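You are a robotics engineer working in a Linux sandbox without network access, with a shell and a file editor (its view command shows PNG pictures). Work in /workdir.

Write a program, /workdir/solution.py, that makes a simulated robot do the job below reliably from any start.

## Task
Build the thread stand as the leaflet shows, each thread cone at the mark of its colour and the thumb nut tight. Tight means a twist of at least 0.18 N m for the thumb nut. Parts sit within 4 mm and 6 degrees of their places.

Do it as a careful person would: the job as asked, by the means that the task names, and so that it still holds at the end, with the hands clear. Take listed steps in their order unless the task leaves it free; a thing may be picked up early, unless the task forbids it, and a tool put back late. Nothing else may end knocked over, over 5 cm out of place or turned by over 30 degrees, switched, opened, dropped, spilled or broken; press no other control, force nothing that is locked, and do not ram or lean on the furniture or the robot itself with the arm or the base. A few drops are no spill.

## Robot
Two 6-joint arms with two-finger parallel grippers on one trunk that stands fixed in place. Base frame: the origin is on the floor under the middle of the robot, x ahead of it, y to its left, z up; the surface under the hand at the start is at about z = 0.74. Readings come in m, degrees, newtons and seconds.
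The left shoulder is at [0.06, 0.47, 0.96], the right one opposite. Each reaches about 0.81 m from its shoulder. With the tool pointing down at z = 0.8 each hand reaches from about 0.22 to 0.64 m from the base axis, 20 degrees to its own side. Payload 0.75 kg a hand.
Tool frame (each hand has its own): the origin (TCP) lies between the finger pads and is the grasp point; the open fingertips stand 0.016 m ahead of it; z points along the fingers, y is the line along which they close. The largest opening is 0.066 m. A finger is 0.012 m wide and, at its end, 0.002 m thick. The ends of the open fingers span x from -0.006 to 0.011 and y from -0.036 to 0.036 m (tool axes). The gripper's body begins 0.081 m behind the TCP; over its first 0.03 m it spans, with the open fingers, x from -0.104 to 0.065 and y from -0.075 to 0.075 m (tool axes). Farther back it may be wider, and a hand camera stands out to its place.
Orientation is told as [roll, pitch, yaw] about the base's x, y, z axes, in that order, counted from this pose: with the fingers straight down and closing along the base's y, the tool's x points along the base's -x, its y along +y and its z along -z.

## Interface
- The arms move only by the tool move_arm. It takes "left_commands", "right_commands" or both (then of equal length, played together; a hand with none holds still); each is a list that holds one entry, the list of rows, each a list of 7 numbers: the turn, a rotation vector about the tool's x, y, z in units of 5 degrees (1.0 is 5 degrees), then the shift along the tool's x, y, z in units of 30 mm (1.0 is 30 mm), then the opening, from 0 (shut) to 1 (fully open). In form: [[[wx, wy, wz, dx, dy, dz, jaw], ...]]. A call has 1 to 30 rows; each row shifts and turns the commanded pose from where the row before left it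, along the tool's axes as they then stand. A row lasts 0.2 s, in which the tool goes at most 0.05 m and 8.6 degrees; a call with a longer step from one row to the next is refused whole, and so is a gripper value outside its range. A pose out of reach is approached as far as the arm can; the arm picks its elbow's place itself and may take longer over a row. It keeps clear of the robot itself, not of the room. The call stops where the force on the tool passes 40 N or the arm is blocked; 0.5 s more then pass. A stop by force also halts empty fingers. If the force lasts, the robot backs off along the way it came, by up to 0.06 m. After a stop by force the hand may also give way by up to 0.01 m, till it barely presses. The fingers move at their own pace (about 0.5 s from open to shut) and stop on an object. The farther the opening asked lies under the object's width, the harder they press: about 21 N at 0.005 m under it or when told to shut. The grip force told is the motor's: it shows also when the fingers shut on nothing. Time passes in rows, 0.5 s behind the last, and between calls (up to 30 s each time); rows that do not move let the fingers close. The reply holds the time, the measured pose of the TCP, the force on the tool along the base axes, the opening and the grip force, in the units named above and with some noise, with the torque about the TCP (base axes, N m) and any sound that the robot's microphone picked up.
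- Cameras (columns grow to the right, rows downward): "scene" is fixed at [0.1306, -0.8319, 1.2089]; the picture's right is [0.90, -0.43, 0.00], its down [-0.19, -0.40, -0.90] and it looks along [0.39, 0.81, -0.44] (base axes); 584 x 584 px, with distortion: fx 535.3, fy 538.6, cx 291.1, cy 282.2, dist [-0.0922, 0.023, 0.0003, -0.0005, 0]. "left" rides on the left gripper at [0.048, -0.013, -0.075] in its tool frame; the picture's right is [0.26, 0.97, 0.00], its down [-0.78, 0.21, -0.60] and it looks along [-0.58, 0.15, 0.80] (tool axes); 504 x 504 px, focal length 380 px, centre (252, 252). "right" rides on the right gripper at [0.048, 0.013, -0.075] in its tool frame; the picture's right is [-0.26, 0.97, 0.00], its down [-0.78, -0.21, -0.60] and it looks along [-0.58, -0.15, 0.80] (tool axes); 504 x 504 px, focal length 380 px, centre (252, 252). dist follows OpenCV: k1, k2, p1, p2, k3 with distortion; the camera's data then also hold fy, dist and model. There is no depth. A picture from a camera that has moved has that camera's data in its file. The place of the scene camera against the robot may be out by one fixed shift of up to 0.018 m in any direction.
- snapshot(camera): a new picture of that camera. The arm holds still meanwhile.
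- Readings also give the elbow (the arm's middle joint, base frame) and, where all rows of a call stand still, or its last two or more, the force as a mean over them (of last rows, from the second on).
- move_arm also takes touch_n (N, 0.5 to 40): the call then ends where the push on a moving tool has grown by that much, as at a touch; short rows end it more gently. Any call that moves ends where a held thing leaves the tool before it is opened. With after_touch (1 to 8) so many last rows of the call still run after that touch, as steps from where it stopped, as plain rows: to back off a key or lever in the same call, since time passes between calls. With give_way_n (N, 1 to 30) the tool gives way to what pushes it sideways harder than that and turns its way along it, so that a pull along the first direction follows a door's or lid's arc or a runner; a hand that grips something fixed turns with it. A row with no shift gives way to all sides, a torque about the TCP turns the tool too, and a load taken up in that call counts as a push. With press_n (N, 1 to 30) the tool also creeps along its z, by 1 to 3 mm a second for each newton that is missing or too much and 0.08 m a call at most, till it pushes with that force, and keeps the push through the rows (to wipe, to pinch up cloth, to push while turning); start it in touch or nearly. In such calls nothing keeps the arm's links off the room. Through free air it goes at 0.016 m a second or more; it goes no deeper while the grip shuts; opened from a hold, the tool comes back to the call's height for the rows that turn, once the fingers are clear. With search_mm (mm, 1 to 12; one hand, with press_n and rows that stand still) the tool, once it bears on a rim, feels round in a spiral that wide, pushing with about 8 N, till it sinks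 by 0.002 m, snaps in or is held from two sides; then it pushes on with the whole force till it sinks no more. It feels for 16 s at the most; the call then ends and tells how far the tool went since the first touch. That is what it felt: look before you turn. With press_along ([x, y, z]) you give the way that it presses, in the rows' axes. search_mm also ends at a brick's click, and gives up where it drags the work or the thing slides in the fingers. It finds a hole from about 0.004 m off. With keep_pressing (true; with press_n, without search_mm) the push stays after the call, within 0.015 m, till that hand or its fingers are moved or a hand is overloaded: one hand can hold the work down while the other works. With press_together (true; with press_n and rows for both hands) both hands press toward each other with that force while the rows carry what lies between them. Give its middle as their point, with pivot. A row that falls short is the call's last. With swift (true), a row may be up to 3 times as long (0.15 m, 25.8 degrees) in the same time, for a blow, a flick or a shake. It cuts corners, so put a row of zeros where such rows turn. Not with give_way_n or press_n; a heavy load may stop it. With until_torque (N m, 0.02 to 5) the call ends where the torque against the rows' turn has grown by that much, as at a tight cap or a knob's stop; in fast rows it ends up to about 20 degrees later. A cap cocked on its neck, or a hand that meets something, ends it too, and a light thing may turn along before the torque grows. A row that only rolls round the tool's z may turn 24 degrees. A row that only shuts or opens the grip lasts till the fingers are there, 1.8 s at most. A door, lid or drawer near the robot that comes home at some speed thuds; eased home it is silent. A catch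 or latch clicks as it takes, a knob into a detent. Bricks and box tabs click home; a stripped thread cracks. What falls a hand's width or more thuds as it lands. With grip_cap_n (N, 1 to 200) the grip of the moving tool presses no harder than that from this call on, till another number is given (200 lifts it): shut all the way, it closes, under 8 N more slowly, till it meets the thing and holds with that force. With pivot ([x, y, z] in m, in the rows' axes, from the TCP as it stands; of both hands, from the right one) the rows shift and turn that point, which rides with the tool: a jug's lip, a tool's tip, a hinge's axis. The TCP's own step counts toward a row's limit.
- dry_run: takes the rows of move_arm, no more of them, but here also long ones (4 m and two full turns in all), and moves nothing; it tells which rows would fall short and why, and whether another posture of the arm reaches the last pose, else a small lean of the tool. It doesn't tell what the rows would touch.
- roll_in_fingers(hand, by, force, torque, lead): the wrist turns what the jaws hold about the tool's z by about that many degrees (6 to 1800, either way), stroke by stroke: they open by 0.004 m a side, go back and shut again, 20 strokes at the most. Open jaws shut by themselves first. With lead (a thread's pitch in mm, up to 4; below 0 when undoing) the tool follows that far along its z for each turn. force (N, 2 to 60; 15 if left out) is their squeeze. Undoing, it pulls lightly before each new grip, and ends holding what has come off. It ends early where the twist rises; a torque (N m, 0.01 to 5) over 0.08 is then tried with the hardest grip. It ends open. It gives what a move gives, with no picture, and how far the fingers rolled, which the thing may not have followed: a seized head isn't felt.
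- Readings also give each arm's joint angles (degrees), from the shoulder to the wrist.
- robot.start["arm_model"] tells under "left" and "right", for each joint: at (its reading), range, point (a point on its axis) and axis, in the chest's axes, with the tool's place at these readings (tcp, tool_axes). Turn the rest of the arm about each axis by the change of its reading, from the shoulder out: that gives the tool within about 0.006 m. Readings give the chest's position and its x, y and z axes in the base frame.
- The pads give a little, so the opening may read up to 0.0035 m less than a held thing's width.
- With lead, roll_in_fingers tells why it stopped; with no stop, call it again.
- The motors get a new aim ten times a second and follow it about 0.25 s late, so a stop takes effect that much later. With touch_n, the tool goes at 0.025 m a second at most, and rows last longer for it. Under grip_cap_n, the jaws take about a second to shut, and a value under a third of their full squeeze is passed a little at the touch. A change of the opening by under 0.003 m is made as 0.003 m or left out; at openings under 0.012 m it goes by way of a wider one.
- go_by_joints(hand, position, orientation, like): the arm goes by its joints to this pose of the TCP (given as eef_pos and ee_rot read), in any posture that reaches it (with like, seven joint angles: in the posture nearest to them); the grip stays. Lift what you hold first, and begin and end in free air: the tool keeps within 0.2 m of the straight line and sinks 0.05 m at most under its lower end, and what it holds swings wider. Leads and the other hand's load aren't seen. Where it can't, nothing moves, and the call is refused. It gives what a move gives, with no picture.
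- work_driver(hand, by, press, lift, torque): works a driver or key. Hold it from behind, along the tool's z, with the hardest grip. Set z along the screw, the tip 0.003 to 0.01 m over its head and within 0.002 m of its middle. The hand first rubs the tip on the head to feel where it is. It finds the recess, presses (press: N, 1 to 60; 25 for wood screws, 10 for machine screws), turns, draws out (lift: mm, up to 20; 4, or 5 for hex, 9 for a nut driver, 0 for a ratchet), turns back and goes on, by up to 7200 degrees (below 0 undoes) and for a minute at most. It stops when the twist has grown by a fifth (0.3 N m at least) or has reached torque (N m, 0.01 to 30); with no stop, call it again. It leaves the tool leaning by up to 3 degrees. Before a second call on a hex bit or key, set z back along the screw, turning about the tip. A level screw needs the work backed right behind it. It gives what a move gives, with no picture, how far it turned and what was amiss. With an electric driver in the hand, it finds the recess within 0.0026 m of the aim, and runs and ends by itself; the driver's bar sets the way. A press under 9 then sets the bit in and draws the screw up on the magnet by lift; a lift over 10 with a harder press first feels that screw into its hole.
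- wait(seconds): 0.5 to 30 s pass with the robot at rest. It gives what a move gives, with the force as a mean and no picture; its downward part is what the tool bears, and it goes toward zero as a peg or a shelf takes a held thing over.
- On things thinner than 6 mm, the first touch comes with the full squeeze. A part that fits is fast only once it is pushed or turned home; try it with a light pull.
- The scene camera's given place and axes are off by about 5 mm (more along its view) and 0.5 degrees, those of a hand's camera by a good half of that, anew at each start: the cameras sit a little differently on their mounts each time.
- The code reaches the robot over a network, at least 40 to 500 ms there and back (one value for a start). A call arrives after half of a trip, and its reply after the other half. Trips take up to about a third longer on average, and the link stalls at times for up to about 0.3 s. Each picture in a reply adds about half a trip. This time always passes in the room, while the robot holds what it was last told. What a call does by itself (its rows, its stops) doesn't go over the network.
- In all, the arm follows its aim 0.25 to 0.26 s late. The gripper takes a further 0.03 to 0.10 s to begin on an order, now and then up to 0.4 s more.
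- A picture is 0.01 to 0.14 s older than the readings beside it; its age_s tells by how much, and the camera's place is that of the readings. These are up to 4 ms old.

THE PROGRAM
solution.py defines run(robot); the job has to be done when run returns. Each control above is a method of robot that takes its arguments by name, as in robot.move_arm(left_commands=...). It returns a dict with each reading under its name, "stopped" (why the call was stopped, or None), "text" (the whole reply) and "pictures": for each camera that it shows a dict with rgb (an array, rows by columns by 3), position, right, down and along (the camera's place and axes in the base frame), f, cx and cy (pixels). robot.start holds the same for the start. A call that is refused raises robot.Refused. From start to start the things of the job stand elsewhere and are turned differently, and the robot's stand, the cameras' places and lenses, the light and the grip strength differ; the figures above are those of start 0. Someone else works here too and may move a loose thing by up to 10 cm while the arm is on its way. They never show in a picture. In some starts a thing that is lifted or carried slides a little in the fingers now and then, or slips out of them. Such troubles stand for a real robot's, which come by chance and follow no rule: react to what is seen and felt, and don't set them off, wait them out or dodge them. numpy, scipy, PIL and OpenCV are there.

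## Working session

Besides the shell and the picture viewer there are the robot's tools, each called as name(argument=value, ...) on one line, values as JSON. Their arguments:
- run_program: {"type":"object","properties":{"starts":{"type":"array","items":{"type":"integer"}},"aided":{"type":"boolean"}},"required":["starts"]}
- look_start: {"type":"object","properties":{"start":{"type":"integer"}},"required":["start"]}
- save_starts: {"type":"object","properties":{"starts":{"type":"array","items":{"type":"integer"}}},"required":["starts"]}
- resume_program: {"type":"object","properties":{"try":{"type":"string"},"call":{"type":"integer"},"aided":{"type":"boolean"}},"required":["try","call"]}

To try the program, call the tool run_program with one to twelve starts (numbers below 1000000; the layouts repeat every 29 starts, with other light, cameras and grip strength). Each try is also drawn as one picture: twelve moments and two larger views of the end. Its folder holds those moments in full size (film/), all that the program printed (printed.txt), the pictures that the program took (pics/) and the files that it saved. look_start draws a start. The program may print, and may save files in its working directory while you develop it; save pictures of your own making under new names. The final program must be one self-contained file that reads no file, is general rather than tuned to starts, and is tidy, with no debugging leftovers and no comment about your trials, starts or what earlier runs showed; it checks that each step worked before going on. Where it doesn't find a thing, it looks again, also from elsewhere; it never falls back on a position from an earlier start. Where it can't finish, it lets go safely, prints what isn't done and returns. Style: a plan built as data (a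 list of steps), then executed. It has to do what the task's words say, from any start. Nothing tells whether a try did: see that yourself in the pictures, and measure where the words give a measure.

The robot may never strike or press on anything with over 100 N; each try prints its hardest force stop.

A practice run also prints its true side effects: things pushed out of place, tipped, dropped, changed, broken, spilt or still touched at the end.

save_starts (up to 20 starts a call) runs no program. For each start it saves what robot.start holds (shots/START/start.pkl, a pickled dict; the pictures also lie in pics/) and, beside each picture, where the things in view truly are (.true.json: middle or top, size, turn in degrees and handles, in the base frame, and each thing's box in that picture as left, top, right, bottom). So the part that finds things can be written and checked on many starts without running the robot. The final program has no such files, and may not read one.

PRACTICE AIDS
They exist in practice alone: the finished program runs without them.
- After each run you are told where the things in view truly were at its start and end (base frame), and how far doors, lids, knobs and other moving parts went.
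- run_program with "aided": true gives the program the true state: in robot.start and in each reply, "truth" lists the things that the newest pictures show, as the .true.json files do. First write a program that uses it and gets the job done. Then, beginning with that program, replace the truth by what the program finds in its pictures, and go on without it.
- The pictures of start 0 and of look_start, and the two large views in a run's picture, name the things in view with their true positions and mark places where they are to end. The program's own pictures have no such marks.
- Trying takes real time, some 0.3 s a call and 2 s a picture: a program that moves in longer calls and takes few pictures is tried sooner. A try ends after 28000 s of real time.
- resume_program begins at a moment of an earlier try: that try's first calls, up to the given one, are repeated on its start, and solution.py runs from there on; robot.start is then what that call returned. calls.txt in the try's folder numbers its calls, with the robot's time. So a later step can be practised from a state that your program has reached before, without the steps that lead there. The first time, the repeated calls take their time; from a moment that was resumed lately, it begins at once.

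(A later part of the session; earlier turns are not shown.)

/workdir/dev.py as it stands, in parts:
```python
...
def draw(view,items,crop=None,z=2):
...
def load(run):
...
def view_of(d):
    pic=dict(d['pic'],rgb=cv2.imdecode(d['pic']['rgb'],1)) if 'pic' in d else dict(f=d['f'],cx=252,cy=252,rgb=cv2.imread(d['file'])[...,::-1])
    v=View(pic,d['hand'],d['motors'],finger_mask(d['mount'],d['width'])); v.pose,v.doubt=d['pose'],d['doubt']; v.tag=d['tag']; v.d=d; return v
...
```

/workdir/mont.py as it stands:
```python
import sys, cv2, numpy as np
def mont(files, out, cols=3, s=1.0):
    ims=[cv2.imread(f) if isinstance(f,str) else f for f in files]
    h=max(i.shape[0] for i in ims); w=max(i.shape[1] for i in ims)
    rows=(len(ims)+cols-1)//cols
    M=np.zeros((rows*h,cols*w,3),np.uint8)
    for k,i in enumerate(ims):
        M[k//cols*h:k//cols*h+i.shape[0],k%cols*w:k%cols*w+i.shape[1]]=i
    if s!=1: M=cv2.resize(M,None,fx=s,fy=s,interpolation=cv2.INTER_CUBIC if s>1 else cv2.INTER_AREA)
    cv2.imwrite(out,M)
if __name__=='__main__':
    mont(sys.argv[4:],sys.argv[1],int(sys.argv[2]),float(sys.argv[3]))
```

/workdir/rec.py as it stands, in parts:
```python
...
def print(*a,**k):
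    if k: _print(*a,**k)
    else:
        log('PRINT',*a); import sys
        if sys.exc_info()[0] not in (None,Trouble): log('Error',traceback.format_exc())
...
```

```bash
cd /workdir && for s in 52 58 54 59 60; do grep -n "INJECTED\|search \|found at\|likeliest\|TRUTH" runs/036_start$s/dev.txt | cut -c1-140 | sed "s/^/$s: /"; done; cat > t57.py <<'E'
from dev import *
for run in sys.argv[1:]:
    D=load(run); print(run,[(i,d['tag'][7:],d['call']) for i,d in enumerate(D['views']) if d['tag'].startswith('search')])
E
python t57.py 036_start52 036_start58 036_start54 036_start59 036_start60
```

```text
52: 2:[64]   likeliest plate 0.68 [ 447.8 -237.9  739.8]
52: 146:[286] PRINT INJECTED drop of pin [ 536.3 -127.6  882.5]
52: 147:[287] TRUTH pin  [ 527. -127.  790.] off [-79.4  32.6  -6.2] tilt 0 yaw -99.0
52: 151:[292] search pin [ 536.2 -127.5  883.3]
52: 152:[296]   likeliest pin 0.56 [ 669.3 -160.8  757.6]
52: 153:[298]   found at [ 668.5 -124.3  755.8] [-0.  1.  0.]
52: 159:[306] TRUTH pin held [ 528. -127.  790.] off [-79.   33.4 -46.8] tilt 0 yaw -99.0
52: 162:[307] TRUTH pin  [ 528. -127.  790.] off [-138.3  -52.7   32.1] tilt 0 yaw -99.0
58: 29:[94] PRINT INJECTED drop of plate [ 357.6 -186.7  922.3]
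58: 30:[95] TRUTH plate  [ 358. -184.  744.] off [ 30.9 104.6  -0.4] tilt 0 yaw -100.0
58: 36:[100] search plate [ 359.7 -184.8  922.9]
58: 37:[102]   found at [ 358.3 -186.   739.8] [ 0. -0.  1.]
58: 480:[656] PRINT INJECTED drop of lower mast [ 434.2 -154.9  940.6]
58: 485:[662] search lower mast [ 435.3 -155.   940.7]
58: 486:[666]   likeliest lower mast 0.56 [553.1 -31.7 757.8]
58: 487:[666]   likeliest lower mast 0.56 [553.1 -31.7 757.8]
58: 488:[666]   found at [553.1 -31.7 757.8] [ 0. -1. -0.]
54: 313:[456] PRINT INJECTED drop of holder [359.3 528.5 824. ]
54: 314:[457] TRUTH holder held [353. 534. 759.] off [ -6.8   6.  -85.4] tilt 0 yaw -1.0
54: 319:[462] search holder [361.  528.7 826.3]
54: 320:[464]   found at [359.1 529.3 739.9] [-0. -0.  1.]
54: 322:[466] TRUTH holder  [290. 546. 759.] off [-69.1  16.7   0.1] tilt 0 yaw -1.0
54: 323:[467] TRUTH holder  [278. 548. 759.] off [-81.1  18.7   0.1] tilt 0 yaw 0.0
54: 327:[467] search holder [359.1 529.3 739.9]
54: 328:[469]   found at [283.8 543.2 739.9] [-0. -0.  1.]
54: 513:[686] PRINT INJECTED drop of upper mast [ 474.6 -240.1  942.6]
54: 518:[692] search upper mast [ 476.1 -240.   942.6]
54: 519:[696]   found at [ 473.9 -242.7  773.8] [ 0.3 -0.9  0. ]
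59: 307:[445] PRINT INJECTED drop of holder [428.3 166.9 892.1]
59: 308:[446] TRUTH holder held [433. 163. 759.] off [   4.2   -2.7 -152.1] tilt 0 yaw -28.0
59: 313:[451] search holder [429.2 165.5 892.4]
59: 314:[453]   found at [428.3 165.5 740. ] [-0.  0.  1.]
59: 498:[676] PRINT INJECTED drop of lower mast [ 523.8 -285.4  934.7]
59: 503:[682] search lower mast [ 523.6 -284.6  936.2]
59: 504:[686]   likeliest lower mast 0.44 [ 519.7 -192.4  741.2]
59: 505:[720]   likeliest lower mast 0.49 [ 520.8 -300.7  745.4]
59: 506:[720]   likeliest lower mast 0.49 [ 520.8 -300.7  745.4]
59: 507:[722]   likeliest lower mast 0.52 [ 520.7 -323.3  745.9]
59: 508:[722]   likeliest lower mast 0.52 [ 520.7 -323.3  745.9]
59: 509:[729]   likeliest lower mast 0.43 [751.9 687.8 779.1]
59: 510:[735]   trouble in search : the lower mast is not to be found
59: 512:[735] search lower mast [ 523.6 -284.6  740. ]
59: 513:[750]   likeliest lower mast 0.55 [ 521.3 -276.   755.1]
59: 514:[750]   likeliest lower mast 0.55 [ 521.3 -276.   755.1]
59: 515:[753]   likeliest lower mast 0.57 [ 521.  -271.6  755.1]
59: 516:[753]   likeliest lower mast 0.57 [ 521.  -271.6  755.1]
59: 517:[753]   found at [ 521.  -271.6  755.1] [-0.1  1.   0. ]
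60: 2:[74]   likeliest thumb nut 0.60 [ 425.5 -324.6  739.7]
60: 306:[456] PRINT INJECTED drop of holder [301.2 177.9 927.1]
60: 307:[457] TRUTH holder  [369. 300. 753.] off [163.1  39.2  -6. ] tilt 94 yaw -25.0
60: 312:[462] search holder [301.3 176.3 927.5]
60: 313:[480]   found at [372.6 319.5 756.9] [-0.4 -0.9 -0.1]
036_start52 [(58, 'pin', 294), (59, 'pin', 296), (60, 'pin', 298)]
036_start58 [(30, 'plate', 102), (117, 'lower mast', 664), (118, 'lower mast', 666)]
036_start54 [(88, 'holder', 464), (90, 'holder', 469), (123, 'upper mast', 694), (124, 'upper mast', 696)]
036_start59 [(87, 'holder', 453), (120, 'lower mast', 684), (121, 'lower mast', 686), (122, 'lower mast', 688), (123, 'lower mast', 690), (124, 'lower mast', 692), (125, 'lower mast', 694), (126, 'lower mast', 696), (127, 'lower mast', 698), (128, 'lower mast', 701), (129, 'lower mast', 704), (130, 'lower mast', 707), (131, 'lower mast', 709), (132, 'lower mast', 712), (133, 'lower mast', 714), (134, 'lower mast', 717), (135, 'lower mast', 720), (136, 'lower mast', 722), (137, 'lower mast', 724), (138, 'lower mast', 727), (139, 'lower mast', 729), (140, 'lower mast', 732), (141, 'lower mast', 735), (142, 'lower mast', 738), (143, 'lower mast', 740), (144, 'lower mast', 742), (145, 'lower mast', 744), (146, 'lower mast', 746), (147, 'lower mast', 748), (148, 'lower mast', 750), (149, 'lower mast', 753)]
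036_start60 [(91, 'holder', 464), (92, 'holder', 466), (93, 'holder', 469), (94, 'holder', 472), (95, 'holder', 475), (96, 'holder', 478), (97, 'holder', 480)]
```

```bash
cd /workdir && cat src/30_view.py src/20_shape.py
```

```text
# ------------------------------------------------------------------ pictures

def ramp(x, low, high):
    return np.clip((x - low) / (high - low), 0, 1)


def packed(image, dtype=np.uint8):
    """An image of values from 0 to 1, as whole numbers."""
    return np.round(image * np.iinfo(dtype).max).astype(dtype)


def sample(image, uv):
    """Values of a packed image at pixel positions."""
    flat = uv.reshape(-1, 1, 2).astype(np.float32)
    parts = [cv2.remap(image, flat[i:i + 30000], None, cv2.INTER_LINEAR,
                       borderMode=cv2.BORDER_REPLICATE) for i in range(0, len(flat), 30000)]
    values = np.concatenate(parts or [np.zeros(0)]).astype(np.float32) / np.iinfo(image.dtype).max
    return values.reshape(uv.shape[:-1] + image.shape[2:])


def heading(normal):
    """The nearest of eight directions in a picture."""
    return np.round(np.arctan2(normal[:, 1], normal[:, 0]) / np.pi * 8).astype(int) % 8


class Camera:
    """A hand's camera at some pose, and what is known to block its sight."""

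    def __init__(self, pose, blind, screens=()):
        self.pose, self.blind, self.screens = pose, blind, screens
        self.focal, self.centre = FOCAL, (SIZE - 1) / 2

    def project(self, points):
        q = (points - self.pose[:3, 3]) @ self.pose[:3, :3]
        return q[..., :2] / np.maximum(q[..., 2:], 1e-3) * self.focal + self.centre

    def ray(self, uv):
        xy = (np.asarray(uv, float) - self.centre) / self.focal
        return unit(np.concatenate([xy, np.ones_like(xy[..., :1])], -1) @ self.pose[:3, :3].T)

    def at_height(self, uv, z):
        ray, eye = self.ray(uv), self.pose[:3, 3]
        return eye + ray * (z - eye[2]) / np.minimum(ray[..., 2:], -1e-3)

    def frames(self, points):
        """Whether points lie in the picture, and clear of the fingers."""
        uv = self.project(points)
        col, row = np.clip(np.round(uv), 0, SIZE - 1).astype(int).T
        return ((uv > 4) & (uv < SIZE - 5)).all(-1) & ~self.blind[row, col]

    def shows(self, points):
        inside = self.frames(points)
        for shape, pose in self.screens:
            back = inv(pose)
            inside[inside] = ~shape.hides(carry(back, self.pose[:3, 3]), carry(back, points[inside]))
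        return inside

    def covers(self, points):
        """How well it shows points on the table, from 0 to 1."""
        sight = self.pose[:3, 3] - points
        return self.shows(points) * ramp(unit(sight)[:, 2], 0.4, 0.7) * ramp(norm(sight, axis=1), 0.6, 0.4)

    def outline(self, shape, pose):
        """Visible edge points of a part: places, pixels, outward normals, paints, shares."""
        index = shape.seen_from(carry(inv(pose), self.pose[:3, 3]))
        points = carry(pose, shape.data[index, :3])
        keep = self.shows(points)
        index, points = index[keep], points[keep]
        uv = self.project(points)
        along, out = (self.project(points + 1e-4 * shape.data[index, i:i + 3] @ pose[:3, :3].T) - uv
                      for i in (3, 12))
        normal = unit(along[:, ::-1] * [1, -1])
        normal *= np.where((normal * out).sum(1) < 0, -1, 1)[:, None]
        share = np.minimum(norm(along, axis=1) / 1e-4 * shape.data[index, 17] / 4, 1)
        return points, uv, normal, shape.paint[index], share


class View(Camera):
    """A picture, taken at some motor angles."""

    def __init__(self, picture, hand, motors, blind):
        super().__init__(None, blind)
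        self.hand, self.motors, self.doubt, self.maps = hand, motors, None, {}
        self.focal, self.centre = picture['f'], np.array([picture['cx'], picture['cy']]) - 0.5
        self.image = packed(cv2.GaussianBlur(picture['rgb'] / np.float32(255), (0, 0), 0.6), np.uint16)
        self.lenience = 0.15                      # the worth of an edge that has the wrong colour
        self.exposure, self.gains = np.log(125), np.ones(3, np.float32)
        light, warm, green = self.tones()
        wood = (abs(warm - 0.6) < 0.32) & (abs(green - 0.04) < 0.12) & (light > 4) & ~blind
        if wood.sum() > 5000:                     # the table's wood sets the exposure and the colour balance
            warm, green = np.median(warm[wood]) - 0.65, np.median(green[wood]) - 0.04
            self.exposure, self.gains = np.median(light[wood]), np.float32(np.exp([-warm / 2, -green, warm / 2]))

    @property
    def rgb(self):
        return self.image * (self.gains / 257)

    def tones(self):
        """Brightness, red against blue, and green against both, on a log scale."""
        rgb = self.rgb + 4
        r, g, b = cv2.split(cv2.log(rgb))
        return cv2.log(sum(cv2.split(rgb)) / 3), r - b, g - (r + b) / 2

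    def paint(self, name):
        """A packed map of how much each pixel looks like the named surface."""
        if name not in self.maps:
            light, warm, green = self.tones()
            light, plain = light - self.exposure, ramp(abs(green), 0.22, 0.14)

            def tinted(hue, span, depth):
                r, g, b = cv2.split(self.rgb)
                off = wrap(np.arctan2(3 ** 0.5 * (g - b), 2 * r - g - b) / DEG - hue, 360)
                most = np.maximum(np.maximum(r, g), b)
                full = (most - np.minimum(np.minimum(r, g), b)) / (most + 8)
                return ramp(abs(off), 1.2 * span, 0.8 * span) * ramp(full, depth - 0.08, depth + 0.08)

            self.maps[name] = packed({
                'black': lambda: ramp(light, -0.6, -0.95) * ramp(abs(warm), 0.8, 0.55),
                'grey': lambda: ramp(warm, 0.33, 0.18) * ramp(warm, -0.7, -0.5) * plain,
                'white': lambda: ramp(abs(warm - 0.15), 0.38, 0.24) * ramp(light, -0.6, -0.25) * plain,
                'wood': lambda: ramp(abs(warm - 0.7), 0.42, 0.3) * plain,
                'table': lambda: ramp(abs(warm - 0.7), 0.42, 0.3) * ramp(light, -0.75, -0.5) * plain,
                'blue': lambda: tinted(-125, 16, 0.38),
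                'green': lambda: tinted(93, 30, 0.42),
                'red': lambda: tinted(-2, 10, 0.38),
                'orange': lambda: tinted(15, 7, 0.64),
            }[name]())
        return self.maps[name]

    def profiles(self, uv, normal, paint, reach):
        """Edge strength along each normal, in half pixels from -reach to reach."""
        steps = np.arange(-2 * reach - 1, 2 * reach + 2) / 2
        spots = uv[:, None] + steps[:, None] * normal[:, None]
        tangent = normal[:, None, ::-1] * [1, -1]
        colour = sum(sample(self.image, spots + k * tangent) for k in (-1, 0, 1)) * (255 / 3)
        level = colour.mean(2)[:, 1:-1]
        slope = norm(colour[:, 2:] - colour[:, :-2], axis=2)
        strength = slope / (level + 25)
        fits = np.ones_like(strength)
        for name in set(paint) - {'any'}:
            mine = paint == name
            fits[mine] = sample(self.paint(name), spots[mine, 1:-1] - 2 * normal[mine, None])
        return steps[1:-1], slope, strength / (strength + 0.07) * (self.lenience + (1 - self.lenience) * fits)

    def edges(self, uv, normal, paint, reach):
        """Offset to the best edge near each outline point, and its worth."""
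        steps, slope, worth = self.profiles(uv, normal, paint, int(np.ceil(reach)) + 1)
        peak = (slope[:, 1:-1] >= slope[:, :-2]) & (slope[:, 1:-1] > slope[:, 2:])
        score = peak * worth[:, 1:-1] * np.exp(-0.5 * (steps[1:-1] / reach) ** 2)
        rows, best = np.arange(len(uv)), score.argmax(1) + 1
        a, b, c = (slope[rows, best + k] for k in (-1, 0, 1))
        offset = steps[best] + np.clip(0.25 * (c - a) / np.maximum(2 * b - a - c, 1e-6), -0.3, 0.3)
        return offset, np.where(score.max(1) > 0, worth[rows, best], 0)

    def slopes(self):
        """Edge strength across each of eight directions."""
        if 'slopes' not in self.maps:
            soft = cv2.GaussianBlur(self.rgb, (0, 0), 0.8)
            dx, dy = (cv2.Sobel(soft, -1, i, 1 - i, scale=1 / 8) for i in (1, 0))
            xx, xy, yy = (dx * dx).sum(2), (dx * dy).sum(2), (dy * dy).sum(2)
            level, maps = soft.mean(2) + 25, []
            for a in np.arange(8) * np.pi / 8:
                c, s = float(np.cos(a)), float(np.sin(a))
                across = np.maximum(c * c * xx + 2 * c * s * xy + s * s * yy, 0)
                strength = np.sqrt(across) / level
                aligned = (across / (xx + yy + 1e-6)) ** 2
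                maps.append(packed(strength / (strength + 0.05) * aligned * ~self.blind))
            self.maps['slopes'] = maps
        return self.maps['slopes']

    def scan(self, shape, pose, shifts):
        """How well a part's outline fits at each of many shifts of its pose."""
        points, _, normal, _, share = self.outline(shape, pose)
        spots, way = self.project(points + shifts[:, None]), heading(normal)
        scores = [sample(slope, spots[:, way == k]) @ share[way == k] for k, slope in enumerate(self.slopes())]
        return sum(scores) / (share.sum() + 5)

    def sweep(self, shape, pose, reach, blur=1.2, level=True):
        """The pose shifted (level, or across the sight) to where its outline fits best, and how well."""
        points, uv, normal, paint, share = self.outline(shape, pose)
        if len(uv) < 8:
            return pose, 0.0
        pad, total = reach + 3, np.zeros((2 * reach + 1,) * 2, np.float32)
        slopes = [np.pad(m, pad) for m in self.slopes()]
        paints = {name: np.pad(self.paint(name) * np.float32(0.85 / 255) + 0.15, pad) for name in set(paint) - {'any'}}
        edge_at, paint_at = (np.round(spots).astype(int) + 3 for spots in (uv, uv - 2 * normal))
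        for (u, v), (i, j), k, name, w in zip(edge_at, paint_at, heading(normal), paint, share):
            n = len(total)
            edge = slopes[k][v:v + n, u:u + n] * np.float32(w / 255)
            total += edge * paints[name][j:j + n, i:i + n] if name in paints else edge
        total = cv2.GaussianBlur(total / share.sum(), (0, 0), blur)
        offsets = np.arange(-reach, reach + 1)
        total *= 1 - 0.15 * (offsets[:, None] ** 2 + offsets ** 2) / reach ** 2
        row, col = np.unravel_index(total.argmax(), total.shape)
        middle, eye = points.mean(0), self.pose[:3, 3]
        pixel = self.project(middle) + [col - reach, row - reach]
        place = self.at_height(pixel, middle[2]) if level else eye + self.ray(pixel) * norm(middle - eye)
        return nudged(pose, np.r_[place - middle, 0, 0, 0]), float(total.max())


class Fit:
    """A part's pose as fitted to one picture."""

    def __init__(self, view, shape, guess, cov, start=None, reaches=(5, 3, 2, 1.5, 1.2)):
        shift = lever(guess[:3, 3] - view.pose[:3, 3])
        prior = inv(cov + shift @ view.doubt @ shift.T)
        self.pose = guess if start is None else start
        self.support, self.count, self.info = 0.0, 0.0, np.zeros((6, 6))
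        for reach in reaches:
            points, uv, normal, paint, share = view.outline(shape, self.pose)
            if len(uv) < 8:
                self.support = 0.0
                break
            offset, worth = view.edges(uv, normal, paint, reach)
            grad = np.stack([((view.project(points + 1e-5 * e) - uv) * normal).sum(1) / 1e-5
                             for e in np.eye(3)], 1)
            J = np.c_[grad, np.cross(points - self.pose[:3, 3], grad)]
            pull, step = prior @ gap(self.pose, guess), np.zeros(6)
            for scale in (reach, reach / 2, reach / 3, reach / 3):
                weight = share * worth ** 2 / (1 + ((offset - J @ step) / scale) ** 2) ** 2
                self.info = J.T @ (J * weight[:, None])
                step = np.linalg.solve(self.info + prior, J.T @ (weight * offset) + pull)
            self.pose = nudged(self.pose, step)
            hit = (abs(offset - J @ step) < 1.0) * ramp(worth, 0.2, 0.45)
            self.support, self.count = float(hit @ share / share.sum()), float(hit @ share)
        self.view, self.cov = view, inv(self.info + prior)
        moved = gap(guess, self.pose)
        self.surprise = float(np.sqrt(moved @ prior @ moved))


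# ------------------------------------------------------------------ edge models

def circle(radius, z, x=0.0, y=0.0, n=32):
    a = (np.arange(n) + 0.5) * 2 * np.pi / n
    return np.c_[x + radius * np.cos(a), y + radius * np.sin(a), np.full(n, z)]


def oblong(dx, dy, z, x=0.0, y=0.0):
    return np.array([[x + a * dx / 2, y + b * dy / 2, z]
                     for a, b in ((1, 1), (-1, 1), (-1, -1), (1, -1))])


Solid = namedtuple('Solid', 'pose half round')


def box(least, most):
    least, most = np.array(least), np.array(most)
    return Solid(frame((least + most) / 2), (most - least) / 2, False)


def clearance(balls, solids):
    """For each ball (x, y, z, radius), the room between it and the nearest box or cylinder."""
    room = np.full(len(balls), 0.1)
    least, most = balls[:, :3].min(0) - 0.1, balls[:, :3].max(0) + 0.1
    for pose, half, round_ in solids:
        extent = abs(pose[:3, :3]) @ half
        if (pose[:3, 3] + extent > least).all() and (pose[:3, 3] - extent < most).all():
            p = abs((balls[:, :3] - pose[:3, 3]) @ pose[:3, :3])
            d = np.c_[np.hypot(p[:, 0], p[:, 1]), p[:, 2]] - half[1:] if round_ else p - half
            room = np.minimum(room, norm(np.maximum(d, 0), axis=1) + np.minimum(d.max(1), 0) - balls[:, 3])
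    return room


class Shape:
    """Points on the edges of a part, and the convex blocks that hide them; built in mm."""

    def __init__(self, pitch=2.0):
        self.pitch, self.blocks, self.solids = pitch, [], []
        self.data, self.paint = np.zeros((0, 18)), np.zeros(0, 'U8')

    def edge(self, a, b, face1, face2, out, paint, limb=False, sunk=0.0):
        n = max(1, round(norm(b - a) / self.pitch))
        points = a + (np.arange(n)[:, None] + 0.5) / n * (b - a)
        rest = np.r_[unit(b - a), face1, face2, out, limb, sunk * MM, norm(b - a) / n * MM]
        self.data = np.r_[self.data, np.c_[points * MM, np.tile(rest, (n, 1))]]
        self.paint = np.r_[self.paint, [paint] * n]

    def block(self, low, high, paint, edges='bst'):
        """A convex block between two outlines.

        `edges` names those that show: b(ottom), s(ide), t(op), or T for a rounded top edge.
        """
        low2, high2 = np.roll(low, -1, 0), np.roll(high, -1, 0)
        sides = unit(np.cross(low2 - low, high - low))
        for i, side in enumerate(sides):
            if 'b' in edges:
                self.edge(low[i], low2[i], side, -UP, side - UP, paint)
            if 't' in edges.lower():
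                self.edge(high[i], high2[i], side, UP, side + UP, paint, limb='T' in edges)
            if 's' in edges:
                self.edge(low[i], high[i], side, sides[i - 1], side + sides[i - 1], paint,
                          limb=len(low) > 8)
        faces = np.r_[sides, [UP, -UP]]
        self.blocks.append((faces, (faces * np.r_[low, high[:1], low[:1]]).sum(1) * MM))
        least, most = np.r_[low, high].min(0) * MM, np.r_[low, high].max(0) * MM
        self.solids.append(Solid(frame((least + most) / 2), (most - least) / 2, len(low) > 8))
        return self

    def hull(self, corners, paint):
        """A convex block around some corners, of which only the silhouette shows."""
        hull = ConvexHull(corners)
        faces = hull.equations[:, :3]
        for i, (ends, neighbours) in enumerate(zip(hull.simplices, hull.neighbors)):
            for k, j in enumerate(neighbours):
                if i < j and faces[i] @ faces[j] < 0.995:
                    self.edge(*corners[np.delete(ends, k)], faces[i], faces[j], faces[i] + faces[j], paint, True)
        self.blocks.append((faces, -hull.equations[:, 3] * MM))
        return self

    def mark(self, outline, paint, inside=True, sunk=0.0):
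        """An outline on an upward face, with `paint` inside it or around it."""
        for a, b in zip(outline, np.roll(outline, -1, 0)):
            out = unit(np.cross(b - a, UP)) * (1 if inside else -1)
            self.edge(a, b, UP, UP, out, paint, sunk=sunk)
        return self

    def add(self, other, pose):
        """Takes in another shape at a pose."""
        R, data = pose[:3, :3], other.data.copy()
        data[:, :15] = (data[:, :15].reshape(-1, 5, 3) @ R.T).reshape(-1, 15)
        data[:, :3] += pose[:3, 3]
        self.data, self.paint = np.r_[self.data, data], np.r_[self.paint, other.paint]
        self.blocks += [(faces @ R.T, offsets + faces @ R.T @ pose[:3, 3]) for faces, offsets in other.blocks]
        self.solids += other.solids_at(pose)
        return self

    def solids_at(self, pose):
        return [Solid(pose @ s.pose, s.half, s.round) for s in self.solids]

    def balls(self, radius=2 * MM):
        """Small balls over the part's edges, to test it against other things."""
        points = self.data[:, :3]
        points = points[np.unique(np.round(points / (9 * MM)), axis=0, return_index=True)[1]]
        return np.c_[points, np.full(len(points), radius)]

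    def hides(self, eye, points):
        ray = points - eye
        hidden = np.zeros(len(points), bool)
        least, most = self.data[:, :3].min(0), self.data[:, :3].max(0)
        near = norm(np.cross(unit(ray), (least + most) / 2 - eye), axis=1) < norm(most - least) / 2 + 0.01
        for faces, offsets in self.blocks if near.any() else ():
            rate = ray[near] @ faces.T
            t = (offsets - 0.1 * MM - faces @ eye) / np.where(abs(rate) < 1e-12, 1e-12, rate)
            enter = np.where(rate < 0, t, 0).max(1)
            leave = np.where(rate < 0, 1, t).min(1)
            hidden[near] |= enter < np.minimum(leave, 1)
        return hidden

    def seen_from(self, eye):
        """Indices of the edge points that an eye (in the part's frame) sees."""
        sight = unit(eye - self.data[:, :3])
        one, two = ((sight * self.data[:, i:i + 3]).sum(1) for i in (6, 9))
        shown = np.where(self.data[:, 15] > 0, one * two < 0, np.maximum(one, two) > 0.03)
        index = np.flatnonzero(shown)
        return index[~self.hides(eye, self.data[index, :3] + self.data[index, 16:17] * UP)]
```

```bash
cd /workdir && cat > t58.py <<'E'
from dev import *
ims=[]
for run,idx in (('036_start52',[58,59,60]),('036_start58',[117,118]),('036_start54',[123,124]),('036_start59',[120,121,122]),('036_start60',[91,97])):
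    D=load(run)
    for i in idx:
        v=view_of(D['views'][i]); im=draw(v,[],z=1); cv2.putText(im,'%s %d'%(run[-2:],i),(5,15),0,.5,(255,255,255)); ims.append(im)
mont(ims,'v/a.png',4,1)
E
python t58.py
```

```text
(no output)
```

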